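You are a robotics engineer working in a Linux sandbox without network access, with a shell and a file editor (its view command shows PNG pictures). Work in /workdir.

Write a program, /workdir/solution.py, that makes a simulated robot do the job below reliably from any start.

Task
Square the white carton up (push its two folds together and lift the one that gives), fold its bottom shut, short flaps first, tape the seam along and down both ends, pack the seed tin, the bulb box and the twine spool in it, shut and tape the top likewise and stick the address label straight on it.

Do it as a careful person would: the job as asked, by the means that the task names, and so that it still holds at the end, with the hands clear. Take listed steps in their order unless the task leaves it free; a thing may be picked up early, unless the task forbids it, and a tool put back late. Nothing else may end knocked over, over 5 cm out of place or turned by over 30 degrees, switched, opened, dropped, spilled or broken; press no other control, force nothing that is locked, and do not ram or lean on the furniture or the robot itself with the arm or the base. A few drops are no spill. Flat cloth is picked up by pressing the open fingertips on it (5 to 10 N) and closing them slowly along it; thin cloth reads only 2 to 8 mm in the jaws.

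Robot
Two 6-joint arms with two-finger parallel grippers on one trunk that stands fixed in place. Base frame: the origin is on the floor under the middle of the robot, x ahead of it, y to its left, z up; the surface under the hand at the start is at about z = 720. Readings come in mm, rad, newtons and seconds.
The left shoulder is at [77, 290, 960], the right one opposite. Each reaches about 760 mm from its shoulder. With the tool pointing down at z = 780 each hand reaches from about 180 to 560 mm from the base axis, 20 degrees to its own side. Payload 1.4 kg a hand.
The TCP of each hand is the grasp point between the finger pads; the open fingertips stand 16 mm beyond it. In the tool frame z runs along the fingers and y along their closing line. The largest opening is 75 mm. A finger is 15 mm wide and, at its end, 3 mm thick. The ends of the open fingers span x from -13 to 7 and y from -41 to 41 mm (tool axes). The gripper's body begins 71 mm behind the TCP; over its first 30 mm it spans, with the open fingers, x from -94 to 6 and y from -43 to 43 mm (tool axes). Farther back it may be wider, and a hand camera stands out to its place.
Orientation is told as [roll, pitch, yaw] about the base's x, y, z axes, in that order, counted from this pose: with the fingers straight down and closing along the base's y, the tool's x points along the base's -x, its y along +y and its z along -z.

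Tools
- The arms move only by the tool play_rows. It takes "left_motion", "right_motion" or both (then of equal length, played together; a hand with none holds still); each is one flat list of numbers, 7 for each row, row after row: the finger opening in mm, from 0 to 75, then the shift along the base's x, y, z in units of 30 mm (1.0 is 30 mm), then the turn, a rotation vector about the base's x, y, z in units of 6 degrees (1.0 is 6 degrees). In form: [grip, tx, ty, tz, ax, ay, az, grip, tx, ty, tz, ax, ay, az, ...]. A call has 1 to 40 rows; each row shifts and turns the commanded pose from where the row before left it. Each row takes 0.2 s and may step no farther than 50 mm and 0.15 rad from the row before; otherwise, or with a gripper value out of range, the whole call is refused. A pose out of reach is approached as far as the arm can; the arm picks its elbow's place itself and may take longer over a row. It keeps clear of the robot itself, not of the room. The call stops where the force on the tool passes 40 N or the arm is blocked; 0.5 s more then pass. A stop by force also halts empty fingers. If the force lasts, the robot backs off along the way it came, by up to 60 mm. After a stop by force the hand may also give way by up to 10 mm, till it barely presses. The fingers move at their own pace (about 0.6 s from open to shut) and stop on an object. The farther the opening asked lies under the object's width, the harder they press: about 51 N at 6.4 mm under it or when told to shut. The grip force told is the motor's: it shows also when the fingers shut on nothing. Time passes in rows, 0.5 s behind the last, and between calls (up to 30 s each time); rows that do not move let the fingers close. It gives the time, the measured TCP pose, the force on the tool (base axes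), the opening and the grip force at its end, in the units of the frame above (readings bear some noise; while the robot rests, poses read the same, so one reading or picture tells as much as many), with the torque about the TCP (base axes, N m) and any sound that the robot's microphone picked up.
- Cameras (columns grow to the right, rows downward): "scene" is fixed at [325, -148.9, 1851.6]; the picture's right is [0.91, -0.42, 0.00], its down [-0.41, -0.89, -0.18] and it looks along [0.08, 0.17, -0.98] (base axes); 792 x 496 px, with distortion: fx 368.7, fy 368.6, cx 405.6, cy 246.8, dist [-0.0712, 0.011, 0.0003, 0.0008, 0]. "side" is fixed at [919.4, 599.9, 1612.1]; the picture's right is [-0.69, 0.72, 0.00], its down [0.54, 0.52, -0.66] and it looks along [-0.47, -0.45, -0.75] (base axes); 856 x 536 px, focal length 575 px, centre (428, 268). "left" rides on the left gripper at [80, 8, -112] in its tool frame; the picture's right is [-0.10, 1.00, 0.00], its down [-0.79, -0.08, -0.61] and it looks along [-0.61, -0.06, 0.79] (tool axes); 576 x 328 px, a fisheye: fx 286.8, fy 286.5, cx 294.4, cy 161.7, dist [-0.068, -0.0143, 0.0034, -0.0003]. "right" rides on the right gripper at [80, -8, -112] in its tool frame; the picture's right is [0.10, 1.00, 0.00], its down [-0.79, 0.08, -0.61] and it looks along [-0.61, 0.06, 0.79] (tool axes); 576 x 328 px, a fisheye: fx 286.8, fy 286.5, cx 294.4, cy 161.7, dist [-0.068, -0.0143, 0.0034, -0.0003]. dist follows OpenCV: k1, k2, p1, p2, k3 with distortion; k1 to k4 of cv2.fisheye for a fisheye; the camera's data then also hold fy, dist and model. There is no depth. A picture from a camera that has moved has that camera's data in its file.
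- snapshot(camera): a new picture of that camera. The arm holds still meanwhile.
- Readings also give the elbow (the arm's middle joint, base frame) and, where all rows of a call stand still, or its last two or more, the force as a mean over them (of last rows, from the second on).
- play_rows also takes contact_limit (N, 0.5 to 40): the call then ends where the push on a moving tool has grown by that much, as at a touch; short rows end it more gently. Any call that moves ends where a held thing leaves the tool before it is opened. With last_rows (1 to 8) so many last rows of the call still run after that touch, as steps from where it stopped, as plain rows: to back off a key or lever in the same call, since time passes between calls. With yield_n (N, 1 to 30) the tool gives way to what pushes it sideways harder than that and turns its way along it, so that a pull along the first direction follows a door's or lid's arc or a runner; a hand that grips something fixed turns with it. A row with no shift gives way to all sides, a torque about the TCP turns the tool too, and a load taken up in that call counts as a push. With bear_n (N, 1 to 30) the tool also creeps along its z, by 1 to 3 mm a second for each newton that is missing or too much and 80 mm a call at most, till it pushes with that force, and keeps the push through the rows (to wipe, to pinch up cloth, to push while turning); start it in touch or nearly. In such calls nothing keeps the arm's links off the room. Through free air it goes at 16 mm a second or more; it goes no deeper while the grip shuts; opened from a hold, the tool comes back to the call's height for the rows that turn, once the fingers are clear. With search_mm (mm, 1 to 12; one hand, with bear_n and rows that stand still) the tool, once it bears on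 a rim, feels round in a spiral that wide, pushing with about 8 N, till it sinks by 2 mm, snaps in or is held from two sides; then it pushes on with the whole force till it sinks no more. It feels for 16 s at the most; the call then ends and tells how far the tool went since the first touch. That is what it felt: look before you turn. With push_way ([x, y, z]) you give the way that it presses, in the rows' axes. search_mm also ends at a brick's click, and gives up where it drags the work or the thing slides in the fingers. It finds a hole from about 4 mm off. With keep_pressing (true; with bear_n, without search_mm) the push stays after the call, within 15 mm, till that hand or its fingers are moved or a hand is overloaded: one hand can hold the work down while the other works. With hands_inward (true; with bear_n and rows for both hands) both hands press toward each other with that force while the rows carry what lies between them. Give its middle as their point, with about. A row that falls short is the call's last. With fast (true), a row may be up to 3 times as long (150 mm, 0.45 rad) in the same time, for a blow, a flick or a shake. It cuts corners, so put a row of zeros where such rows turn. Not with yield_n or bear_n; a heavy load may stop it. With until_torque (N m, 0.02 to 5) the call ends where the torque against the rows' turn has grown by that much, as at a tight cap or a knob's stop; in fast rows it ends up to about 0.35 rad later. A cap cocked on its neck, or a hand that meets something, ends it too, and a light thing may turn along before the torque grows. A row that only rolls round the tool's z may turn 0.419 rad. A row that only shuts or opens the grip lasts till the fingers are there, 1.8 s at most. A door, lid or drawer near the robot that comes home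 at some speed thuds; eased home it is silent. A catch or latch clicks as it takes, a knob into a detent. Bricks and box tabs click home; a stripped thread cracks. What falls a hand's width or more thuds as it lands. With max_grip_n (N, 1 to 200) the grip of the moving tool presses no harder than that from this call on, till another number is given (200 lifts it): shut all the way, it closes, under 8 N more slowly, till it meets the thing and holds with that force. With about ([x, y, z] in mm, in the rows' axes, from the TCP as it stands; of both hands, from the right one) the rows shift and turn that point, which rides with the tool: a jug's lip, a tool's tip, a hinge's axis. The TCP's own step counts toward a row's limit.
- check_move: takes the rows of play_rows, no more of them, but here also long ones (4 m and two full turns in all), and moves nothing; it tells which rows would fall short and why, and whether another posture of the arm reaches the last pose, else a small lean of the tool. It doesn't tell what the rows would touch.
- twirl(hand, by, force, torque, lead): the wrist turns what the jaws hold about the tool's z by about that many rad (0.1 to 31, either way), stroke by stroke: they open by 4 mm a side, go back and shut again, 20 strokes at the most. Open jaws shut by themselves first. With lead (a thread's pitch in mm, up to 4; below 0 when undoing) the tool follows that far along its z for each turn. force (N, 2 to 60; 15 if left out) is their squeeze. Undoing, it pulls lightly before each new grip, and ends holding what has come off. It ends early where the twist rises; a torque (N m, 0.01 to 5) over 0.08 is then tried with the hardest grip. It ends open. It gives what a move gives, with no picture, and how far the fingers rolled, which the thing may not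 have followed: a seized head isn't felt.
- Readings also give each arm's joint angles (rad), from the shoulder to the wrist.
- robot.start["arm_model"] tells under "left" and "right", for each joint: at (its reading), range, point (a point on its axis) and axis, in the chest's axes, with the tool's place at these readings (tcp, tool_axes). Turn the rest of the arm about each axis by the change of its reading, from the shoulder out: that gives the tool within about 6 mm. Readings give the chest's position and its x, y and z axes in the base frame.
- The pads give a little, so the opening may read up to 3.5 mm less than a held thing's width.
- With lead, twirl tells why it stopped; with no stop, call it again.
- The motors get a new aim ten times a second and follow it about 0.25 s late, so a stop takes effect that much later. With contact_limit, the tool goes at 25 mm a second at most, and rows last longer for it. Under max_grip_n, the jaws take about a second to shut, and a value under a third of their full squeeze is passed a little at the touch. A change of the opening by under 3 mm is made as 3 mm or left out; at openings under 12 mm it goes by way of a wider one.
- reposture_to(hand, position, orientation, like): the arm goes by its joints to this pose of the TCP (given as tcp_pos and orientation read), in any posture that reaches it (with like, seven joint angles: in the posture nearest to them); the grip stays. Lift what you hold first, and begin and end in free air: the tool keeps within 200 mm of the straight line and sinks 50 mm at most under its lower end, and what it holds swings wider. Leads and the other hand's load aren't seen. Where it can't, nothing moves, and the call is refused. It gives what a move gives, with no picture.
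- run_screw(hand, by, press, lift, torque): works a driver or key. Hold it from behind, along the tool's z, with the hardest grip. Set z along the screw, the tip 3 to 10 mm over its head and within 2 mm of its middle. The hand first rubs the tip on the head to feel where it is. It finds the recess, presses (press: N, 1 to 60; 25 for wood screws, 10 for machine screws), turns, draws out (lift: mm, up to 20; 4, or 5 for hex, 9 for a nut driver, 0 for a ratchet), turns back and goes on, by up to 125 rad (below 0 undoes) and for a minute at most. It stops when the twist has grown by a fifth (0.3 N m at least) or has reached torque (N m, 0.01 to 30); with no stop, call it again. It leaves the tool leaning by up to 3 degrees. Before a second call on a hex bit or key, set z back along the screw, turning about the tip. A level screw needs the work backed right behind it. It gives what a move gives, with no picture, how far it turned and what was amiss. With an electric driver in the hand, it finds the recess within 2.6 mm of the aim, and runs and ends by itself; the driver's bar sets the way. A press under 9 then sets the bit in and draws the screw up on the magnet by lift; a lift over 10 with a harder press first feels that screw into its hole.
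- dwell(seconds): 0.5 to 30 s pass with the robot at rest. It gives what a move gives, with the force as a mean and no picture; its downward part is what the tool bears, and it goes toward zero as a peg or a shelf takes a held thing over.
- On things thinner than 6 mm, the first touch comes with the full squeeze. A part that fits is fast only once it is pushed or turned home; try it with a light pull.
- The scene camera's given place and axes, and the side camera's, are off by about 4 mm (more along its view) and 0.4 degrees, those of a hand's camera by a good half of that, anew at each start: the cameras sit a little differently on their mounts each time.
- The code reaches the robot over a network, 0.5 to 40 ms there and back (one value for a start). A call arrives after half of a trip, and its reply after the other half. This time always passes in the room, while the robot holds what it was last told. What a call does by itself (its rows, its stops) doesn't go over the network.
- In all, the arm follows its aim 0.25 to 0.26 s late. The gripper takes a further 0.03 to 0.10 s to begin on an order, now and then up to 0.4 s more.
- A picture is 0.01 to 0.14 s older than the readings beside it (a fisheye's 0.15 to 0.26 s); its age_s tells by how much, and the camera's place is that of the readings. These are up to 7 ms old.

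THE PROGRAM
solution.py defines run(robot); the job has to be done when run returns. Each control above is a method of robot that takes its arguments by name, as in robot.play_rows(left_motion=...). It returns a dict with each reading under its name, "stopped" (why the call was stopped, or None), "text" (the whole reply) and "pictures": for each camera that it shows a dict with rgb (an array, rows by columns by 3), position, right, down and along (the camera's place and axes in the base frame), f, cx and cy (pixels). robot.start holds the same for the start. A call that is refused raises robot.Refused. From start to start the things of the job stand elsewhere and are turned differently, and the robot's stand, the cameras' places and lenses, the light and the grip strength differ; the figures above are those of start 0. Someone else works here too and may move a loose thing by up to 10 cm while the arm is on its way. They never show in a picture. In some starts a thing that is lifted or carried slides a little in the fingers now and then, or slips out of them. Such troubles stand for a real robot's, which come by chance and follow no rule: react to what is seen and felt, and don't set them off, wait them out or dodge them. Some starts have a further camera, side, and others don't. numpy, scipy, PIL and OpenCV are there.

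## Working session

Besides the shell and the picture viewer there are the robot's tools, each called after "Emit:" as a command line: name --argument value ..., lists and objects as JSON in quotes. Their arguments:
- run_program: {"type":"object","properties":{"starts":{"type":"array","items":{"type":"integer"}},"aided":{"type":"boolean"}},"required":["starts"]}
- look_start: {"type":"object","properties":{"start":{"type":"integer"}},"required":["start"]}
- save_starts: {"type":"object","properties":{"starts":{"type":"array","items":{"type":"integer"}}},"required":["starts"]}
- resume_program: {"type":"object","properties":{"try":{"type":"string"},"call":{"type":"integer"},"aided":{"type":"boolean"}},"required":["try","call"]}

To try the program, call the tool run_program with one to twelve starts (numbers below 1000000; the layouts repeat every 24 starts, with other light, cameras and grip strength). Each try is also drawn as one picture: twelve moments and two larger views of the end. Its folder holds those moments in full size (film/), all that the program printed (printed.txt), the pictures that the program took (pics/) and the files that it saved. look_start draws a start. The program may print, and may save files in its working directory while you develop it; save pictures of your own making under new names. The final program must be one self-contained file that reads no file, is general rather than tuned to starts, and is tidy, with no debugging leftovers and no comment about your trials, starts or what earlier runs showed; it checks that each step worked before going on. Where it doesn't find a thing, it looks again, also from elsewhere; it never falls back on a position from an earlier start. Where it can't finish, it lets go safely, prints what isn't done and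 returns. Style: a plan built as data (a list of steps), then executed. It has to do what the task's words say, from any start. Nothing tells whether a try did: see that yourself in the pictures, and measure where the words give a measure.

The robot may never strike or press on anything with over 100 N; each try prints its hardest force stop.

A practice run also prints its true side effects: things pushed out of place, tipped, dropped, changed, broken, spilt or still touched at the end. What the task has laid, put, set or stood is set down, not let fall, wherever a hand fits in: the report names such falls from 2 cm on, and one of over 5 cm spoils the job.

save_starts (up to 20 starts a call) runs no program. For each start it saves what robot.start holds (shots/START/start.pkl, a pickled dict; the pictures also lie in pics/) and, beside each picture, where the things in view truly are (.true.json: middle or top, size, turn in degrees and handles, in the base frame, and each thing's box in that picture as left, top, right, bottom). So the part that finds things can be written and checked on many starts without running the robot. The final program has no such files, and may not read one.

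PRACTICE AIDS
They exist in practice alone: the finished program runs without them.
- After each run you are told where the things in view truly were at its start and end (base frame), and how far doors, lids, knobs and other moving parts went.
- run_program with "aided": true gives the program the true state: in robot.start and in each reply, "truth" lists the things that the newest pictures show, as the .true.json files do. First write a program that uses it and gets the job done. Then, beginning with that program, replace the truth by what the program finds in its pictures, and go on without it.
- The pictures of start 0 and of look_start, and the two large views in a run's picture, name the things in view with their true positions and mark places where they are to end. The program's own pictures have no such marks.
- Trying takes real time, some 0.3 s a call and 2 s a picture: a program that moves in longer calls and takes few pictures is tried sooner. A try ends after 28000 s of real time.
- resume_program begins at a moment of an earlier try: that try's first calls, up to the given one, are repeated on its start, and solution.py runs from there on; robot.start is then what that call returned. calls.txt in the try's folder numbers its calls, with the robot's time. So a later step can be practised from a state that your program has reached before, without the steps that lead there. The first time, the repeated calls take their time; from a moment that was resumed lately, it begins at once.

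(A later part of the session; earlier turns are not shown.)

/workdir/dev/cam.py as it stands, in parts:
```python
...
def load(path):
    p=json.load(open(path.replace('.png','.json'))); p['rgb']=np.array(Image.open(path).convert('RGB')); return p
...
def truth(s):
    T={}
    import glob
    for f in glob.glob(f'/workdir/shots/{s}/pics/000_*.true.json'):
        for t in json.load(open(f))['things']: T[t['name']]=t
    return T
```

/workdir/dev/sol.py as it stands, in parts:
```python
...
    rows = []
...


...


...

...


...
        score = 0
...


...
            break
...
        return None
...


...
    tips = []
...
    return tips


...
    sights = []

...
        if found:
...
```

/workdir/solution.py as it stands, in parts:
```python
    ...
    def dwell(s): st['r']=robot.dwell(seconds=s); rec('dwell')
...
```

View /workdir/v/a.png

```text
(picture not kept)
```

View /workdir/v/b.png

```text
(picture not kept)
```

```bash
cd /workdir; mkdir -p dev/src
cat > dev/src/00_head.py <<'EOF'
"""Set up a flat carton, pack it, tape it shut and label it, with two soft-jointed arms.

Lengths are in mm and angles in degrees (joint angles in rad). A pose is a 4 x 4 matrix.
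"""
import time

import cv2
import numpy as np
from scipy import ndimage
from scipy.optimize import least_squares
from scipy.spatial.transform import Rotation

TABLE = 720.0
X, Y, Z = np.eye(3)
inverse = np.linalg.inv
norm = np.linalg.norm


class Failed(Exception):
    """A step did not work."""


# ---------------------------------------------------------------- geometry

def unit(vector):
    vector = np.asarray(vector, float)
    return vector / (norm(vector, axis=-1, keepdims=True) + 1e-12)


def wrap(angle, period=360.0):
    return (angle + period / 2) % period - period / 2


def sin(angle):
    return np.sin(np.radians(angle))


def cos(angle):
    return np.cos(np.radians(angle))


def bearing(vector):
    return np.degrees(np.arctan2(vector[1], vector[0]))


def shift(x=0.0, y=0.0, z=0.0):
    pose = np.eye(4)
    pose[:3, 3] = x, y, z
    return pose


def rx(angle):
    c, s = cos(angle), sin(angle)
    return np.array([[1, 0, 0, 0], [0, c, -s, 0], [0, s, c, 0], [0, 0, 0, 1.0]])


def ry(angle):
    c, s = cos(angle), sin(angle)
    return np.array([[c, 0, s, 0], [0, 1, 0, 0], [-s, 0, c, 0], [0, 0, 0, 1.0]])


def rz(angle):
    c, s = cos(angle), sin(angle)
    return np.array([[c, -s, 0, 0], [s, c, 0, 0], [0, 0, 1, 0], [0, 0, 0, 1.0]])


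def twist(six):
    """The pose made of a shift and a rotation vector."""
    pose = shift(*six[:3])
    pose[:3, :3] = cv2.Rodrigues(np.radians(np.asarray(six[3:], float)))[0]
    return pose


def nudged(pose, six):
    """The pose shifted, and turned about its own origin, in the base's axes."""
    result = shift(*(pose[:3, 3] + six[:3]))
    result[:3, :3] = twist(six)[:3, :3] @ pose[:3, :3]
    return result


def difference(start, end):
    """The six numbers that nudge one pose onto the other."""
    turn = Rotation.from_matrix(end[:3, :3] @ start[:3, :3].T).as_rotvec(degrees=True)
    return np.r_[end[:3, 3] - start[:3, 3], turn]


def carry(pose, points):
    return np.asarray(points, float) @ pose[:3, :3].T + pose[:3, 3]


def on_table(x, y, yaw):
    return shift(x, y, TABLE) @ rz(yaw)
EOF
cat > dev/src/10_camera.py <<'EOF'
# ---------------------------------------------------------------- pictures

class Picture:
    """An image together with its camera's lens and pose."""

    def __init__(self, data, pose=None):
        self.rgb = np.asarray(data["rgb"], np.uint8)
        self.grey = cv2.GaussianBlur(self.rgb.astype(np.float32).mean(2), (0, 0), 0.7)
        self.focal = np.array([data["f"], data.get("fy", data["f"])])
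        self.centre = np.array([data["cx"], data["cy"]])
        self.fisheye = data.get("model") == "fisheye"
        self.dist = np.r_[data.get("dist", []), np.zeros(5)]
        self.usable = np.ones(self.grey.shape, np.uint8)
        if pose is None:
            pose = np.eye(4)
            pose[:3] = np.stack([data[key] for key in ("right", "down", "along", "position")], 1)
        self.pose = pose

    def project(self, points, pose=None):
        x, y, z = np.moveaxis(carry(inverse(self.pose if pose is None else pose), points), -1, 0)
        k = self.dist
        if self.fisheye:
            radius = np.maximum(np.hypot(x, y), 1e-9)
            angle = np.minimum(np.arctan2(radius, z), 1.6)
            gain = angle * np.polyval([k[3], k[2], k[1], k[0], 1], angle ** 2) / radius
            u, v = x * gain, y * gain
        else:
            x, y = x / np.maximum(z, 1), y / np.maximum(z, 1)
            r2 = x * x + y * y
            gain = np.polyval([k[4], k[1], k[0], 1], r2)
            u = x * gain + 2 * k[2] * x * y + k[3] * (r2 + 2 * x * x)
            v = y * gain + 2 * k[3] * x * y + k[2] * (r2 + 2 * y * y)
        return np.stack([u, v], -1) * self.focal + self.centre

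    def colours(self, points):
        """The colours seen at a grid of points; black where the picture has none."""
        pixels = self.project(points).astype(np.float32)
        seen = cv2.remap(self.usable, pixels, None, cv2.INTER_NEAREST)
        return cv2.remap(self.rgb, pixels, None, cv2.INTER_LINEAR) * seen[..., None]

    def profiles(self, points, along, outward, reach, pose=None, image=None):
        """Brightness across edges, in quarter-pixel steps, with its pixels and normals."""
        middle = self.project(points, pose)
        tangent = unit(self.project(points + along, pose) - middle)
        normal = tangent[:, ::-1] * [1, -1]
        normal *= np.sign(((self.project(points + outward, pose) - middle) * normal).sum(1))[:, None]
        pixels = middle[:, None] + normal[:, None] * np.arange(-reach, reach + 0.01, 0.25)[:, None]
        image = self.grey if image is None else image
        values = np.mean([read_at(image, pixels + step * tangent[:, None]) for step in (-2.4, -0.8, 0.8, 2.4)], 0)
        return values, pixels, normal, read_at(self.usable, pixels, 0).min(1) > 0


def read_at(image, pixels, order=1):
    return ndimage.map_coordinates(image, [pixels[..., 1], pixels[..., 0]], order=order)


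def grid(pose, xs, ys):
    """Points in the pose's xy plane, as rows along x."""
    x, y = np.meshgrid(xs, ys)
    return carry(pose, np.stack([x, y, np.zeros_like(x)], -1))
EOF
cat > dev/src/20_arm.py <<'EOF'
# ---------------------------------------------------------------- arms

JOINT_LOW = np.array([-2.583, -1.536, 0.035, -1.536, 0.035, -2.059])
JOINT_HIGH = np.array([3.019, 2.059, 3.054, 1.536, 3.107, 2.059])
UPPER_ARM, FOREARM, ELBOW_KINK = 264.0, np.hypot(245, 60), np.arctan2(60, 245)
FLANGE = shift(166.3, 0, -44) @ ry(90)
STIFFNESS = np.array([80.0, 80, 80, 10, 10, 10])          # of the motors, N m / rad
GIVE = np.radians([0.07, 0.07, 0.08, 0.55, 0.55, 0.55])   # behind the motors, rad / N m
BACKLASH = np.radians([0.15, 0, 0, 0, 0.1, 0.12])
FINGERTIP = 16.0
PARKED = np.array([-1.0, -0.25, 1.95, 0.95, 1.57, 0.0])


def tool(tip, heading=0.0, tilt=0.0, roll=0.0):
    """The hand with its fingertips at a point, tilted from upright to point toward a heading."""
    return shift(*tip) @ rz(heading) @ ry(-tilt) @ rz(roll) @ ry(180) @ shift(z=-FINGERTIP)


class Arm:
    """One arm: its kinematics, its errors as calibrated, and what it was last told."""

    def __init__(self, name, side):
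        self.name, self.side = name, side
        self.base = np.array([60, 300 * side, 960.0])
        self.mount = shift(79.55, 7.75 * side, -112) @ rz(5.6 * side) @ ry(-37.8) @ rz(90)
        self.errors = np.zeros(15)      # joint zeros, the base's place, the camera's mount
        self.friction = np.radians([0.42, 1.35, 1.2, 1.4, 1.05, 0.95])
        self.droop = np.radians([0.0, 0.2, 0.2, 0.0, 0.0, 0.0])
        self.load = (0.0, np.zeros(3))  # weight in N and its place in the tool frame
        self.grip = 75.0
        self.way = np.zeros(6)          # the direction in which each joint last moved
        self.aim = self.sent = self.joints = self.width = self.force = None

    def links(self, q):
        """The frames of the six joints and of the tool."""
        a, s = np.degrees(q), self.side
        frames = [shift(*self.base) @ rz(-s * a[0])]
        for step in (shift(20) @ ry(a[1]), shift(z=UPPER_ARM) @ ry(a[2] - 90), shift(245, 0, 60) @ ry(a[3]),
                     shift(74) @ rz(s * (a[4] - 90)), rx(-s * a[5]), FLANGE):
            frames.append(frames[-1] @ step)
        return frames

    def solve(self, pose):
        """Nominal joint angles for a pose, and their margin to the limits (negative: out of reach)."""
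        wrist = carry(pose, [-44, 0, -166.3]) - self.base
        yaw = bearing(wrist)
        fingers = (rz(-yaw) @ pose)[:3, 2]
        pitch = np.radians(wrap(bearing([fingers[0], -fingers[2]]) - 60) + 60)
        swing = np.arcsin(np.clip(fingers[1], -1, 1))
        out, up = norm(wrist[:2]) - 20 - 74 * np.cos(pitch), wrist[2] + 74 * np.sin(pitch)
        bend = (out ** 2 + up ** 2 - UPPER_ARM ** 2 - FOREARM ** 2) / (2 * UPPER_ARM * FOREARM)
        elbow = np.arccos(np.clip(bend, -1, 0.995))
        shoulder = np.arctan2(out, up) - np.arctan2(FOREARM * np.sin(elbow), UPPER_ARM + FOREARM * np.cos(elbow))
        rest = (rz(yaw) @ ry(np.degrees(pitch)) @ rz(np.degrees(swing))).T @ pose @ ry(-90)
        q = np.array([-self.side * np.radians(yaw), shoulder, elbow + ELBOW_KINK,
                      pitch + np.pi / 2 - shoulder - elbow - ELBOW_KINK, np.pi / 2 + self.side * swing,
                      -self.side * np.arctan2(rest[2, 1], rest[1, 1])])
        return q, min((q - JOINT_LOW).min(), (JOINT_HIGH - q).min(), 2 * (0.98 - bend))

    def jacobian(self, frames, point):
        """How a point of the tool moves with each joint, in m / rad."""
        axes = np.array([-self.side * frames[0][:3, 2], frames[1][:3, 1], frames[2][:3, 1], frames[3][:3, 1],
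                         self.side * frames[4][:3, 2], -self.side * frames[5][:3, 0]])
        return np.cross(axes, point - np.array([frame[:3, 3] for frame in frames[:6]])) / 1000

    def load_torque(self, frames):
        return -self.load[0] * self.jacobian(frames, carry(frames[6], self.load[1]))[:, 2]

    def sag(self, q):
        """How far gravity bends each joint beyond its motor's reading."""
        frames = self.links(q)
        torque = self.load_torque(frames)
        for weight, link, place in ((12, 2, (0, 0, 0)), (6, 3, (0, 0, 0)), (5, 4, (0, 0, 0)), (7, 6, (-40, 0, -105))):
            torque[:link] -= weight * self.jacobian(frames, carry(frames[link], place))[:link, 2]
        return torque * GIVE

    def true_pose(self, bent, errors=None):
        errors = self.errors if errors is None else errors
        return shift(*errors[6:9]) @ self.links(bent + np.radians(errors[:6]))[6]

    def camera_pose(self, bent, errors=None):
        errors = self.errors if errors is None else errors
        return self.true_pose(bent, errors) @ nudged(self.mount, errors[9:15])

    def joints_for(self, pose):
        """The motor angles that truly bring the tool to a pose, and their margin."""
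        q, margin = self.solve(shift(*-self.errors[6:9]) @ pose)
        q = q - np.radians(self.errors[:6]) - self.sag(q)
        return q, min(margin + 0.1, (q - JOINT_LOW).min(), (JOINT_HIGH - q).min(), q[2] - ELBOW_KINK - 0.2)

    @property
    def bent(self):
        return self.joints + self.sag(self.joints) - BACKLASH * self.way

    @property
    def pose(self):
        """Where the tool is."""
        return self.true_pose(self.bent)

    @property
    def goal(self):
        """Where the tool was last sent."""
        return self.true_pose(self.aim + self.sag(self.aim))

    @property
    def tip(self):
        return carry(self.pose, Z * FINGERTIP)

    @property
    def lag(self):
        """How far the fingertips are held back from their goal."""
        return carry(self.goal, Z * FINGERTIP) - self.tip

    def leg(self, start, target, count):
        """Joint angles along a straight leg to a pose, or to other joint angles."""
        parts = np.arange(1, count + 1) / count
        if target.ndim == 1:
            return [start + (target - start) * part for part in parts]
        origin = self.true_pose(start + self.sag(start))
        whole = difference(origin, target)
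        path = [self.joints_for(nudged(origin, whole * part)) for part in parts]
        if min(margin for _, margin in path) < -0.12:
            raise Failed(f"the {self.name} hand cannot reach {target[:3, 3].round()}")
        return [q for q, _ in path]

    def command(self, q, way):
        """The pose to ask for so that the joints, against friction and load, come to q."""
        q = q + self.friction * way - self.droop - self.load_torque(self.links(q)) / STIFFNESS
        return self.links(np.clip(q, JOINT_LOW + 0.01, JOINT_HIGH - 0.01))[6]


class Rig:
    """Both arms and the cameras."""

    def __init__(self, robot):
        self.robot = robot
        self.left, self.right = self.arms = Arm("left", 1), Arm("right", -1)
        self.read(robot.start)
        for arm in self.arms:
            arm.aim, arm.sent = arm.joints, arm.links(arm.joints)[6]

    def read(self, reply):
        for arm in self.arms:
            arm.joints = np.delete(reply[arm.name + "_joint angles"], 2)
            arm.width = reply[arm.name + "_width"]
            arm.force = np.array(reply[arm.name + "_ft_force"])
        return reply["stopped"]

    def wait(self, seconds=0.5):
        self.read(self.robot.dwell(seconds=seconds))

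    def anchor(self, arm, q):
        """Send the arm to joint angles by an absolute order, so that its command is known."""
        pose = arm.links(q)[6]
        angles = Rotation.from_matrix((pose @ ry(180))[:3, :3]).as_euler("xyz")
        self.read(self.robot.reposture_to(hand=arm.name, position=pose[:3, 3].tolist(), orientation=angles.tolist(),
                                          like=np.insert(q, 2, 0).tolist()))
        arm.aim, arm.sent, arm.way = q, pose, np.zeros(6)

    def move(self, *legs, speed=150.0, **options):
        """Play legs one after another.

        A leg maps arms to a pose, joint angles, a finger opening or a pair (pose, opening),
        and may have its own "speed" in mm/s.
        """
        moving = [arm for arm in self.arms if any(arm in leg for leg in legs)]
        rows = [row for leg in legs for row in self.rows(moving, leg, leg.get("speed", speed))]
        for first in range(0, len(rows), 40):
            motions = {arm.name + "_motion": [float(v) for row in rows[first:first + 40] for v in row[i]]
                       for i, arm in enumerate(moving)}
            stopped = self.read(self.robot.play_rows(**motions, **options))
            if stopped:
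                for arm in moving:
                    self.anchor(arm, arm.joints)
                raise Failed(f"a move was stopped ({stopped})")

    def rows(self, moving, leg, speed):
        """The rows of one leg, with the arms' aims brought up to date."""
        targets, count = {}, 1
        for arm in moving:
            order = leg.get(arm, ())
            targets[arm] = arm.aim
            for part in order if isinstance(order, tuple) else (order,):
                if np.ndim(part):
                    targets[arm] = part
                else:
                    count = max(count, int(abs(part - arm.grip) / 25) + 1)
                    arm.grip = float(part)
            end = targets[arm] if targets[arm].ndim == 2 else arm.true_pose(targets[arm])
            whole = difference(arm.goal, end)
            if targets[arm] is not arm.aim:
                count = max(count, int(np.ceil(max(norm(whole[:3]), 3 * norm(whole[3:])) / (0.2 * speed))))
        while True:
            plans = [self.plan(arm, arm.leg(arm.aim, targets[arm], count)) for arm in moving]
            steps = np.array([plan[0] for plan in plans])
            excess = max(norm(steps[..., :3], axis=2).max() / 48, norm(steps[..., 3:], axis=2).max() / 8.3)
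            if excess <= 1:
                break
            if count > 300:
                raise Failed("no smooth way for the arms")
            count = int(count * min(excess, 1.5)) + 1
        for arm, (_, aim, way, sent) in zip(moving, plans):
            arm.aim, arm.way, arm.sent = aim, way, sent
        return [[np.r_[arm.grip, step[:3] / 30, step[3:] / 6] for arm, step in zip(moving, row)]
                for index, row in enumerate(steps.swapaxes(0, 1)) if index >= 2 or abs(row).max() > 1e-6]

    @staticmethod
    def plan(arm, path):
        """Steps of the commanded pose along a joint path; the first two only take up the friction."""
        aim, way, poses = arm.aim, arm.way, [arm.sent]
        for q in path:
            way = np.clip(way + (q - aim) / np.radians(0.15), -1, 1)
            if len(poses) == 1:
                slack = difference(arm.sent, arm.command(aim, way))
                size = max(norm(slack[:3]) / 45, norm(slack[3:]) / 8)
                parts = (0, 0) if size < 0.1 else (0, 1) if size < 1 else (min(0.5, 1 / size), min(1, 2 / size))
                poses += [nudged(arm.sent, slack * part) for part in parts]
            poses.append(arm.command(q, way))
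            aim = q
        return [difference(a, b) for a, b in zip(poses, poses[1:])], aim, way, poses[-1]

    def scene(self):
        return Picture(self.robot.snapshot(camera="scene")["pictures"]["scene"])

    def glance(self, *arms):
        """Pictures from hand cameras, once the arms have come to rest."""
        self.wait()
        return [Picture(self.robot.snapshot(camera=arm.name)["pictures"][arm.name], arm.camera_pose(arm.bent))
                for arm in arms]
EOF
cat > dev/src/30_flat.py <<'EOF'
# ---------------------------------------------------------------- the flat carton, and calibration on it
# Its frame: x from the fold that stays on the table to the fold that gives, y toward the top flaps.

def flat_features():
    """Points on the flat carton's outline and dark lines: place, outward normal, is it a line."""
    lines = [((-180, -42), (-180, 42), -X, 0), ((180.3, -45), (180.3, 45), X, 0), ((-31, -40), (-31, 40), X, 1)]
    for s in (1, -1):
        lines += [((-172, s * 122.6), (-38, s * 122.6), s * Y, 0), ((-24, s * 126.7), (172, s * 126.7), s * Y, 0),
                  ((-176.9, s * 54), (-176.9, s * 118), -X, 0), ((177, s * 56), (177, s * 122), X, 0),
                  ((-31.1, s * 56), (-31.1, s * 118), X, 1),
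                  ((-170, s * 46.8), (-40, s * 46.8), Y, 1), ((-20, s * 50.7), (170, s * 50.7), Y, 1)]
    rows = []
    for start, end, normal, dark in lines:
        for x, y in np.linspace(start, end, int(norm(np.subtract(end, start)) / 7)):
            rows.append([x, y, np.interp(x, [-180, -30], [7, 12.3]), *normal, dark])
    rows = np.array(rows)
    return rows[:, :3], rows[:, 3:6], rows[:, 6] > 0


FLAT_POINTS, FLAT_NORMALS, FLAT_LINES = flat_features()
FLAT_SLOTS = FLAT_LINES & (abs(FLAT_POINTS[:, 1]) > 55)


def match_flat(picture, camera, flat, reach):
    """Where the flat carton's features show, within some pixels of where they are expected."""
    points, outward = carry(flat, FLAT_POINTS), FLAT_NORMALS @ flat[:3, :3].T
    values, pixels, normals, usable = picture.profiles(points, np.cross(outward, Z), outward, reach + 3, camera)
    strength = np.where(FLAT_LINES[:, None], (values[:, 24:] + values[:, :-24]) / 2 - values[:, 12:-12],
                        values[:, 10:-14] - values[:, 14:-10])
    best = strength.argmax(1)
    found = usable & (strength.max(1) > 2.5) & (best > 0) & (best < strength.shape[1] - 1)
    if reach > 6 or not picture.fisheye:
        found &= ~FLAT_LINES | FLAT_SLOTS
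    else:   # a cut edge that faces the camera shows its thickness
        found &= FLAT_LINES | (((camera[:3, 3] - points) * outward).sum(1) < 0) | (FLAT_NORMALS[:, 1] != 0)
    return FLAT_POINTS[found], pixels[np.arange(len(best)), best + 12][found], normals[found]


def fit_flat(picture, poses, start, reaches):
    """Fit numbers from which poses() makes the camera's and the flat carton's pose."""
    for reach in reaches:
        points, pixels, normals = match_flat(picture, *poses(start), reach)

        def misfit(x):
            camera, flat = poses(x)
            return np.r_[((picture.project(carry(flat, points), camera) - pixels) * normals).sum(1),
                         (x - start) * reach / 300]
        fit = least_squares(misfit, start, loss="cauchy", f_scale=reach / 6, max_nfev=15)
        start = fit.x
    return fit, int((abs(fit.fun[:-len(start)]) < 0.8).sum())


def find_flat(picture):
    """The flat carton's pose in a picture from above, or None."""
    xs, ys = np.arange(50, 900, 4.0), np.arange(-520, 520, 4.0)
    view = picture.colours(grid(shift(z=TABLE + 10), xs, ys)).min(2).astype(np.float32)
    view = cv2.GaussianBlur(np.log(view + 20), (0, 0), 0.8)
    slopes = [cv2.Sobel(view, -1, *order) / 8 for order in ((1, 0), (0, 1))]
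    damping = np.hypot(*slopes) + 0.04
    layers = [slope / damping for slope in slopes] + [np.clip(4 * (cv2.medianBlur(view, 5) - view), 0, 0.5)]
    weights = np.c_[-FLAT_NORMALS[:, :2] * ~FLAT_LINES[:, None], 3 * FLAT_SLOTS]
    best = (-np.inf,)
    for yaw in range(-180, 180, 2):
        cells = np.round(carry(rz(yaw), FLAT_POINTS)[:, :2] / 4).astype(int) + 56
        score = 0
        for layer, weight in zip(layers, weights.T):
            kernel = np.zeros((113, 113), np.float32)
            np.add.at(kernel, (cells[:, 1], cells[:, 0]), weight)
            score = score + cv2.filter2D(layer, -1, kernel)
        row, column = np.unravel_index(score.argmax(), score.shape)
        best = max(best, (score.max(), xs[column], ys[row], yaw))
    fit, count = fit_flat(picture, lambda x: (picture.pose, on_table(*x)), np.array(best[1:]), (5, 3, 2))
    return on_table(*fit.x) if count > 90 else None


def locate_camera(picture, flat):
    """A hand camera's true pose from its view of the flat carton, and the weight of each direction; or None."""
    best = (0, None)
    for lean in [(0, 0)] + [(x, y) for x in (-4, 0, 4) for y in (-4, 0, 4) if x or y]:
        fit, count = fit_flat(picture, lambda x: (nudged(picture.pose, x), flat), np.array([0, 0, 0, *lean, 0.0]),
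                              (28, 20, 12, 8, 5, 3, 2))
        if count > best[0]:
            best = count, fit
        if count > 150:
            break
    count, fit = best
    if count < 100:
        return None
    spread = inverse(fit.jac.T @ fit.jac) + np.diag([0.6, 0.6, 0.6, 0.15, 0.15, 0.15]) ** 2
    return nudged(picture.pose, fit.x), np.linalg.cholesky(inverse(spread)).T


def fingertip_pixels(arm, picture, backdrop):
    """Where the tips of the open fingers show against the brightest backdrop seen."""
    tips = []
    for tip in ([6, -39.3, 15], [6, 39.3, 15]):
        u, v = picture.project(tip, arm.mount).astype(int)
        patch = cv2.resize(backdrop[v - 25:v + 45, u - 30:u + 30], None, fx=4, fy=4, interpolation=cv2.INTER_CUBIC)
        labels, _ = ndimage.label(patch < np.percentile(patch, [4, 60]).mean())
        rows, columns = np.nonzero(labels == np.bincount(labels[labels > 0]).argmax())
        end = rows < rows.min() + 12
        tips.append((tip, np.array([u - 30, v - 25]) + (np.array([columns[end].mean(), rows.min()]) - 1.5) / 4))
    return tips


def calibrate(arm, views, flat):
    """Fit the arm's errors to its camera's views (picture, joint angles) of the flat carton."""
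    backdrop = np.max([picture.grey for picture, _ in views], 0)
    usable = ndimage.binary_erosion(backdrop > 0.55 * np.percentile(backdrop, 85), iterations=2).astype(np.uint8)
    lens = views[0][0]
    tips = fingertip_pixels(arm, lens, backdrop)
    usual = np.array([1, 1, 1, 3, 3, 3, 12, 12, 8, 2.5, 2.5, 2.5, 0.3, 0.3, 0.3])
    sights = []

    def misfit(errors):
        mount = nudged(arm.mount, errors[9:])
        return np.concatenate([errors / usual] + [(lens.project(tip, mount) - pixel) / 0.7 for tip, pixel in tips]
                              + [weight @ difference(seen, arm.camera_pose(bent, errors))
                                 for bent, seen, weight in sights])
    for picture, bent in views:
        picture.usable, picture.pose = usable, arm.camera_pose(bent)
        found = locate_camera(picture, flat)
        if found:
            sights.append((bent, *found))
            arm.errors = least_squares(misfit, arm.errors, loss="soft_l1", f_scale=2).x
    return len(sights) >= 5 and np.median(abs(misfit(arm.errors))) < 2
EOF
cat > dev/build.py <<'EOF'
#!/usr/bin/env python3
"""build.py final | build.py dev [exp.py] [from=RUN:STEP] [until=STEP]"""
import sys,glob
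src='\n\n'.join(open(f).read() for f in sorted(glob.glob('/workdir/dev/src/*.py')))
open('/workdir/dev/sol.py','w').write(src)
if len(sys.argv)>1:
    if sys.argv[1]=='dev':
        opt=dict(a.split('=',1) for a in sys.argv[2:] if '=' in a)
        src+='\n\nOPT=%r\n'%opt+open('/workdir/dev/harness.py').read()
        for a in sys.argv[2:]:
            if '=' not in a: src+='\n'+open(a).read()
    open('/workdir/solution.py','w').write(src)
compile(src,'solution.py','exec')
EOF
chmod +x dev/build.py; dev/build.py; cat > dev/t_flat.py <<'EOF'
import sys,time; sys.path.insert(0,'/workdir/dev')
from sol import *
import cam
np.set_printoptions(precision=4,suppress=True,linewidth=200)
print(Arm('left',1).mount[:3].T); a=Arm('right',-1); q=np.array([.3,.5,1.2,.4,1.0,-1.2]); print(a.solve(a.links(q)[6]),np.degrees(a.sag(q)), a.links(PARKED)[6][:3,3])
for s in range(24):
    T=cam.truth(s)['white carton inside']; c=carry(shift(*T['top'])@rz(T['yaw']),[75,44,0])
    t=time.time(); F=find_flat(Picture(cam.start(s)['pictures']['scene']))
    print(s,None if F is None else ((F[:2,3]-c[:2]).round(1),round(wrap(bearing(F[:,0])-T['yaw']),1)),round(time.time()-t,1),end='; ')
EOF
python3 dev/t_flat.py
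```

```text
[[  -0.0976    0.9952    0.    ]
 [  -0.7864   -0.0771   -0.6129]
 [  -0.61     -0.0598    0.7902]
 [  79.55      7.75   -112.    ]]
(array([ 0.3,  0.5,  1.2,  0.4,  1. , -1.2]), np.float64(0.8126798682339593)) [-0.      0.6576  0.4478  0.5969  0.0583  0.0109] [ 211.4032 -535.5514 1011.1124]
0 None 1.7; 1 None 1.7; 2 None 1.6; 3 None 1.6; 4 None 1.6; 5 None 1.6; 6 None 1.6; 7 None 1.7; 8 None 1.6; 9 None 1.7; 10 (array([12.2, -0.7]), np.float64(-0.4)) 1.6; 11 None 1.6; 12 None 1.6; 13 None 1.7; 14 None 1.6; 15 None 1.7; 16 None 1.6; 17 None 1.6; 18 None 1.6; 19 None 1.6; 20 None 1.5; 21 (array([ 9.2, -3. ]), np.float64(0.4)) 1.6; 22 None 1.6; 23 None 1.6; 
```

```bash
cd /workdir; python3 - <<'EOF'
f='dev/src/30_flat.py'; s=open(f).read()
s=s.replace("    weights = np.c_[-FLAT_NORMALS[:, :2] * ~FLAT_LINES[:, None], 3 * FLAT_SLOTS]\n","")
s=s.replace("        score = 0\n","        weights = np.c_[-carry(rz(yaw), FLAT_NORMALS)[:, :2] * ~FLAT_LINES[:, None], 3 * FLAT_SLOTS]\n        score = 0\n")
open(f,'w').write(s)
EOF
dev/build.py; python3 dev/t_flat.py | tail -1 | sed 's/np.float64//g; s/array//g'
cat > dev/views.py <<'EOF'
import sys; sys.path.insert(0,'/workdir/dev')
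from sol import *
a=Arm('left',1); rng=np.random.default_rng(0)
# view = (heading, tilt, roll, distance): camera looks at centre through the free part of its picture
SIGHT=unit([-0.42,0,0.9])
def view(c,side,h,t,r,d):
    T=tool((0,0,0),-side*h,t,-side*r); cam=c-T[:3,:3]@SIGHT*d
    return shift(*(cam-carry(T,[80,8*side,-112])))@T
cs=[np.array([x,y,730.]) for x,y in((400,-80),(400,80),(530,0),(500,70),(480,-80))]
C=[]
while len(C)<1500:
    v=(rng.integers(-12,26)*5,rng.integers(0,12)*5,rng.integers(-36,36)*5,rng.integers(24,42)*10)
    Ts=[view(c,1,*v) for c in cs]
    if min(carry(Ts[0],p)[2] for p in ([0,40,16],[0,-40,16],[95,0,-120]))<845: continue
    if min(carry(Ts[0],p)[1] for p in ([0,60,16],[0,-60,16],[95,0,-120],[-95,40,-70],[-95,-40,-70],[-120,0,-166]))-cs[0][1]<-110: continue
    if a.solve(Ts[0])[1]<0.1 or min(a.solve(T)[1] for T in Ts)<0.1: continue
    C.append((v,a.solve(view(np.array([470,0,730.]),1,*v))[0]))
def J(q,cam=True):
    f=(lambda e:a.camera_pose(q,e)@shift(z=250)) if cam else (lambda e:a.true_pose(q,e))
    T=f(np.zeros(15)); return np.array([difference(T,f(np.eye(15)[k]*.01))/.01 for k in range(15)]).T
W=np.diag(1/np.array([.9,.9,.9,.25,.25,.25])); Js=[W@J(q) for _,q in C]
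H=np.diag(1/np.array([1, 1, 1, 3, 3, 3, 12, 12, 8, .7, .7, .7, 0.3, 0.3, 0.3])**2)
test=[]
while len(test)<60:
    q,m=a.solve(tool((rng.uniform(300,600),rng.uniform(-100,500),rng.uniform(720,1050)),rng.uniform(-100,30),rng.uniform(10,80),rng.uniform(-90,90)))
    if m>0.05: test.append(J(q,False)[:3])
M=sum(t.T@t for t in test)/60
for k in range(9):
    sc=[np.trace(M@inverse(H+j.T@j)) for j in Js]; i=np.argmin(sc); H=H+Js[i].T@Js[i]; print(tuple(int(x) for x in C[i][0]),np.degrees(C[i][1]).round(),np.sqrt(sc[i]).round(2)); Js[i]=Js[i]*0
EOF
time python3 dev/views.py
```

```text
0 (([4.9, 7.4]), (0.0)) 1.7; 1 (([-6.2,  1.6]), (0.6)) 1.7; 2 (([2. , 2.3]), (0.3)) 1.8; 3 (([-1. , -7.4]), (-0.7)) 1.7; 4 (([ 3.8, -2.6]), (-0.4)) 1.8; 5 (([ 1.9, -2.9]), (0.1)) 1.8; 6 (([-4.3, -3.5]), (0.6)) 1.8; 7 (([-3.7,  9.6]), (-0.4)) 1.7; 8 (([-13.2,   7.9]), (0.1)) 1.7; 9 (([-5.9,  1.3]), (-0.1)) 1.8; 10 (([12.2, -0.7]), (-0.4)) 1.8; 11 (([-12.4,  -2.3]), (-0.1)) 1.8; 12 (([ 3.4, -1.1]), (0.1)) 1.8; 13 (([  2.1, -13. ]), (0.4)) 1.7; 14 (([-2.5,  6.3]), (-0.3)) 1.7; 15 (([12.5, -0.3]), (-0.7)) 1.9; 16 (([0.6, 2.6]), (1.0)) 1.8; 17 (([-2.6, 11.7]), (0.1)) 1.8; 18 (([15.6, -8.7]), (0.1)) 1.8; 19 (([9.9, 2.3]), (0.2)) 1.8; 20 (([-0.3, -0.8]), (-0.5)) 1.7; 21 (([ 9.2, -3. ]), (0.4)) 1.8; 22 (([-0. , -2.9]), (0.2)) 1.8; 23 (([6.2, 2.6]), (-0.2)) 1.8; (65, 30, 35, 350) [ 18.  16. 113.  30.  69. -77.] 4.65
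(5, 55, 125, 390) [ 69.   4. 146.  -2. 137. -76.] 2.79
(90, 50, -165, 400) [ 1. 33. 88. 57. 40. 77.] 1.94
(60, 55, -120, 380) [ 11.  -0. 153. -16.  52.  86.] 1.62
(-20, 30, 15, 360) [ 61.  36.  80.  58. 120.  65.] 1.38
(95, 40, -5, 400) [ -0.  39.  80.  65.  50. -92.] 1.25
(65, 55, -105, 400) [  4.  -2. 150.  -4.  45.  60.] 1.16
(-20, 55, 175, 300) [ 68.  46.  95.  36. 145. -89.] 1.1
(65, 10, -65, 370) [35. 33. 70. 69. 85. 36.] 1.04
real	0m8.500s
user	0m8.484s
sys	0m0.077s
```

```bash
cd /workdir; cat > dev/gunsearch.py <<'EOF'
import sys; sys.path.insert(0,'/workdir/dev')
from sol import *
def grasp(phi,u=-80,flip=0): return shift(u-141,-16.7+50,0)@rz(180*flip)@ry(-phi)@ry(180)   # tool in roller frame (u,v,w)
def gun(c,psi,s,z,th): return shift(*c,0)@rz(psi)@shift(s,0,z)@ry(-th)@rz(180)@rx(90)
def ranges(a,c,psi,G,s,z):
    return [th for th in range(-30,135,5) if a.solve(gun(c,psi,s,z,th)@G)[1]>0.08]
def best(a,c,psi,G,s,z,lo,hi): return max(a.solve(gun(c,psi,s,z,th)@G)[1] for th in range(lo,hi+1,10))
if __name__=='__main__':
  for name,side in(('left',1),('right',-1)):
    a=Arm(name,side)
    for flip in (0,1):
      out=[]
      for phi in ((0,15,30,45,60) if not flip else (-45,-30,-15,0,15)):
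        G=grasp(phi,flip=flip)
        for psi in range(-180,180,15):
          for c in ((450,0),(450,60*side)):
            m=min(min(best(a,c,psi,G,-117,top-45,90,120),best(a,c,psi,G,-110,top+12,60,110),best(a,c,psi,G,0,top+12,30,100),best(a,c,psi,G,117,top,10,30),best(a,c,psi,G,117,top-45,10,30),best(a,c,psi,G,117,top-45,55,55)) for top in (824,899))
            out.append((round(float(m),2),phi,psi,c))
      print(name,flip,sorted(out,reverse=True)[:16])
EOF
time python3 dev/gunsearch.py
```

```text
left 0 [(-0.31, 30, 105, (450, 60)), (-0.43, 30, 90, (450, 0)), (-0.44, 45, 105, (450, 60)), (-0.53, 45, 90, (450, 0)), (-0.54, 30, 90, (450, 60)), (-0.56, 0, 90, (450, 60)), (-0.56, 0, 90, (450, 0)), (-0.56, 0, 75, (450, 60)), (-0.56, 0, 75, (450, 0)), (-0.56, 0, 60, (450, 60)), (-0.56, 0, 60, (450, 0)), (-0.56, 0, 45, (450, 60)), (-0.56, 0, 45, (450, 0)), (-0.56, 0, 30, (450, 60)), (-0.56, 0, 30, (450, 0)), (-0.56, 0, 15, (450, 0))]
left 1 [(0.59, -15, 60, (450, 0)), (0.54, 0, 45, (450, 0)), (0.53, -15, 75, (450, 60)), (0.49, 0, 45, (450, 60)), (0.47, -15, 60, (450, 60)), (0.45, -15, 75, (450, 0)), (0.44, -30, 75, (450, 60)), (0.42, -15, 45, (450, 0)), (0.41, -30, 60, (450, 0)), (0.38, -30, 75, (450, 0)), (0.35, 0, 60, (450, 60)), (0.32, -15, 45, (450, 60)), (0.32, -30, 60, (450, 60)), (0.31, 0, 60, (450, 0)), (0.28, -30, 90, (450, 60)), (0.26, -15, 90, (450, 60))]
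right 0 [(-0.37, 30, 165, (450, -60)), (-0.43, 30, 165, (450, 0)), (-0.46, 45, 165, (450, -60)), (-0.53, 45, 165, (450, 0)), (-0.56, 0, 165, (450, 0)), (-0.56, 0, 150, (450, 0)), (-0.56, 0, 150, (450, -60)), (-0.56, 0, 135, (450, 0)), (-0.56, 0, 135, (450, -60)), (-0.56, 0, 120, (450, 0)), (-0.56, 0, 120, (450, -60)), (-0.56, 0, 105, (450, 0)), (-0.56, 0, 105, (450, -60)), (-0.56, 0, 90, (450, 0)), (-0.56, 0, 90, (450, -60)), (-0.57, 15, -180, (450, 0))]
right 1 [(0.6, -15, 135, (450, -60)), (0.59, -15, 135, (450, 0)), (0.53, 0, 120, (450, 0)), (0.46, 0, 105, (450, -60)), (0.45, -15, 150, (450, 0)), (0.45, -30, 150, (450, -60)), (0.44, -15, 120, (450, -60)), (0.42, -15, 120, (450, 0)), (0.41, 0, 120, (450, -60)), (0.41, -30, 135, (450, 0)), (0.41, -30, 135, (450, -60)), (0.39, -30, 150, (450, 0)), (0.32, -15, 150, (450, -60)), (0.31, 0, 135, (450, 0)), (0.31, -45, 135, (450, -60)), (0.19, -15, 165, (450, 0))]
real	0m4.592s
user	0m4.556s
sys	0m0.052s
```

```bash
cd /workdir
cat > dev/src/50_job.py <<'EOF'
# ---------------------------------------------------------------- the job

# Views of the flat carton for calibration: inward heading, tilt, roll, the camera's distance.
VIEWS = ((95, 40, -5, 400), (65, 30, 35, 350), (5, 55, 125, 390), (-20, 55, 175, 300),
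         (-20, 30, 15, 360), (65, 10, -65, 370), (90, 50, -165, 400), (60, 55, -120, 380))


class Job(Rig):
    """The steps of the job, and what is known about the things on the table."""

    def __init__(self, robot):
        super().__init__(robot)
        self.flat = None

    def park(self, *arms):
        self.move({arm: PARKED for arm in arms or self.arms}, speed=240)

    def begin(self):
        for arm in self.arms:
            self.anchor(arm, PARKED)

    def see_flat(self):
        for _ in range(3):
            self.flat = find_flat(self.scene())
            if self.flat is not None:
                return
            self.park()
        raise Failed("the flat carton is not to be seen")

    def calibrate_arms(self):
        self.see_flat()
        for arm in self.arms:
            views = []
            for heading, tilt, roll, distance in VIEWS:
                pose = tool((0, 0, 0), -arm.side * heading, tilt, -arm.side * roll)
                eye = self.flat[:3, 3] + 10 * Z - pose[:3, :3] @ unit([-0.42, 0, 0.9]) * distance
                q, margin = arm.solve(shift(*(eye - (pose @ arm.mount)[:3, 3])) @ pose)
                if margin > 0.04:
                    self.move({arm: q}, speed=240)
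                    views.append((*self.glance(arm), arm.bent))
            self.park(arm)
            if not calibrate(arm, views, self.flat):
                raise Failed(f"the {arm.name} arm could not be calibrated")
EOF
cat > dev/harness.py <<'EOF'
# ================= dev harness
import pickle, os, sys, traceback, copy
np.set_printoptions(precision=1,suppress=True,linewidth=200)
LOG=open('log.txt','w')
def log(*a):
    print(f'[{SPY.n} {SPY.t:.0f}s]',*a,file=LOG,flush=True)
class Spy:
    def __init__(s,robot): s.r=robot; s.start=robot.start; s.Refused=robot.Refused; s.n=0; s.t=0; s.truth={}; s.calls=[]; s.k=0; s.W=np.eye(4)
    def __getattr__(s,name):
        def call(**k):
            s.n+=1
            try: r=getattr(s.r,name)(**k)
            except s.Refused as e: log('REFUSED',name,e); raise
            s.t=r.get('time_s',s.t)
            if name=='snapshot':
                s.fresh={t['name']:t for t in r.get('truth',[])}; s.truth.update(s.fresh)
            if r.get('stopped'): log('STOP',r['stopped'])
            if name!='snapshot':
                extra=[l for l in r['text'].split('\n') if not l.startswith(('left_','right_','time_s','chest','left joints','right joints'))]
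                if extra: log('TEXT',extra)
            s.calls.append((s.n,name,k,{a:b for a,b in r.items() if a not in('pictures','text')}))
            return r
        return call
SPY=None
def tr(job,*names,cams=('scene','side'),tag=''):
    """picture(s) + truth in the program's frame"""
    from PIL import Image
    T={}
    for c in cams:
        r=SPY.snapshot(camera=c); T.update(SPY.fresh); d=r['pictures'][c]; im=d['rgb']
        if c in('scene','side'):
            p=Picture(d); ctr=np.array(FOCUS,float); u,v=p.project(ctr); h=p.focal[0]*FOCUS_R/norm(p.pose[:3,3]-ctr)
            up=p.project(ctr+[30,0,0])-[u,v]; ang=bearing(up)+90 if c=='scene' else 0
            M=cv2.getRotationMatrix2D((float(u),float(v)),float(ang),200/h); M[:,2]+=[200-u,200-v]; im=cv2.warpAffine(im,M,(400,400),flags=cv2.INTER_CUBIC)
        else: im=im[::-1,::-1]
        os.makedirs('v',exist_ok=True); Image.fromarray(im).save(f'v/{SPY.k:03d}_{tag}_{c}.png')
    SPY.k+=1; out=[]
    for n,t in T.items():
        m=n.replace('white carton ','')
        if 'now' in t and 'angles' in names: out.append(''.join(w[0] for w in m.split()[:2])+f"={t['now']:.0f}")
    out.sort()
    for n,t in T.items():
        m=n.replace('white carton ','')
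        if m in names: out.append(f"| {m} {carry(SPY.W,t.get('centre',t.get('top')))} yaw {t.get('yaw')} tilt {t.get('tilt')} {t.get('foot_top_z','')}"+(f" h{carry(SPY.W,t['handles'][0])}" if 'handles' in t else ''))
    log(f'#{SPY.k-1}',tag,*out); return T
FOCUS=[460,0,800]; FOCUS_R=290
def st(job,tag=''):
    log(tag,*[f'{a.name[0]} tip{a.tip} lag{a.lag} dq{np.degrees(a.joints-a.aim)} w{a.width} F{a.force};' for a in job.arms if norm(a.aim-PARKED)>.01])
def gauge(job):
    T=SPY.start.get('truth')
    if T:
        t={t['name']:t for t in T}['white carton inside']; F=shift(*t['top'][:2],TABLE)@rz(t['yaw'])@shift(75,44.3); SPY.W=job.flat@inverse(F)
    log('errors',job.left.errors,job.right.errors,'flat',job.flat[:2,3],bearing(job.flat[:,0]))
def run(robot):
    global SPY
    SPY=Spy(robot); steps=list(STEPS); first=0
    if 'from' in OPT:
        d,k=OPT['from'].split(':'); first=int(k)
        state=pickle.load(open(f'/workdir/runs/{d}/state{first}.pkl','rb'))
        job=Job.__new__(Job); job.__dict__.update(state['job']); job.robot=SPY
        job.left,job.right=job.arms=Arm('left',1),Arm('right',-1)
        for a,s in zip(job.arms,state['arms']): a.__dict__.update(s)
        SPY.n,SPY.W,SPY.t=state['n'],state['W'],state['t']
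    else: job=Job(SPY)
    try:
        for i,step in enumerate(steps+[None]):
            if i<first: continue
            pickle.dump(dict(job={k:v for k,v in job.__dict__.items() if k not in('robot','left','right','arms')},arms=[a.__dict__ for a in job.arms],n=SPY.n,W=SPY.W,t=SPY.t),open(f'state{i}.pkl','wb'))
            if step is None or str(i)==OPT.get('until'): log('== end',i); break
            log('== step',i,step[0]); step[1](job,*step[2:])
    except Exception:
        log(traceback.format_exc()[-900:]); print('EXC')
    pickle.dump(SPY.calls,open('calls.pkl','wb'))
EOF
cat > dev/e1.py <<'EOF'
def touch(j):
    for pts in (((420,200),(420,-270)),((600,170),(520,-560))):
      for tilt in (25,45):
        T={a:tool((*p,TABLE),bearing(np.array(p)-a.base[:2]),tilt) for a,p in zip(j.arms,pts)}
        j.move({a:(shift(z=110)@T[a],0) for a in j.arms},{a:shift(z=20)@T[a] for a in j.arms}); st(j,'above')
        j.move({a:shift(z=-12)@T[a] for a in j.arms},speed=40); st(j,'touch')
        j.move({a:shift(z=110)@T[a] for a in j.arms})
def drag(j):
    j.see_flat(); F=j.flat; G=on_table(460,-20,-90)
    def hands(F,z): return {a:tool(carry(F,[-a.side*120,0,z]),bearing(F[:,0])+90-a.side*30,25) for a in j.arms}
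    j.move(hands(F,100),hands(F,30)); j.move(hands(F,-2),speed=40); st(j,'press'); tr(j,'inside','angles',tag='press')
    j.move(hands(G,-2),speed=40); st(j,'dragged');tr(j,'inside','angles',tag='drag')
    j.move(hands(G,60)); j.see_flat(); log(j.flat[:2,3],bearing(j.flat[:,0]))
def square(j):
    F=j.flat; L,R=j.arms
    hl=lambda x,z: F@tool((x,0,z),0,30); hr=lambda x,z,t=35: F@tool((x,0,z),180,t)
    j.move({L:(hl(-200,60),50),R:(hr(205,60),50)}); j.move({L:hl(-200,-3),R:hr(205,0)},speed=50); st(j,'down')
    j.move({L:hl(-186,-3),R:hr(178,0)},speed=30); st(j,'in'); tr(j,'inside','angles',tag='in')
    for a0,a1 in ((0,10),(10,25),(25,45),(45,70),(70,90)):
        j.move(*[{R:hr(30+(148-a*.3)*cos(a)+5*sin(a),(148-a*.3)*sin(a),35+a*.25),L:F@tool((-186,0,-3),0,30+a*.25)} for a in np.linspace(a0,a1,4)[1:]],speed=50); st(j,a1); tr(j,'inside','angles',tag=f'a{a1}')
    j.move({R:hr(120,125,55)},speed=50); j.wait(2); tr(j,'inside','angles',tag='free')
STEPS=[('begin',Job.begin),('cal',Job.calibrate_arms),('gauge',gauge),('touch',touch),('drag',drag),('square',square)]
EOF
dev/build.py dev dev/e1.py
```

```text
(no output)
```

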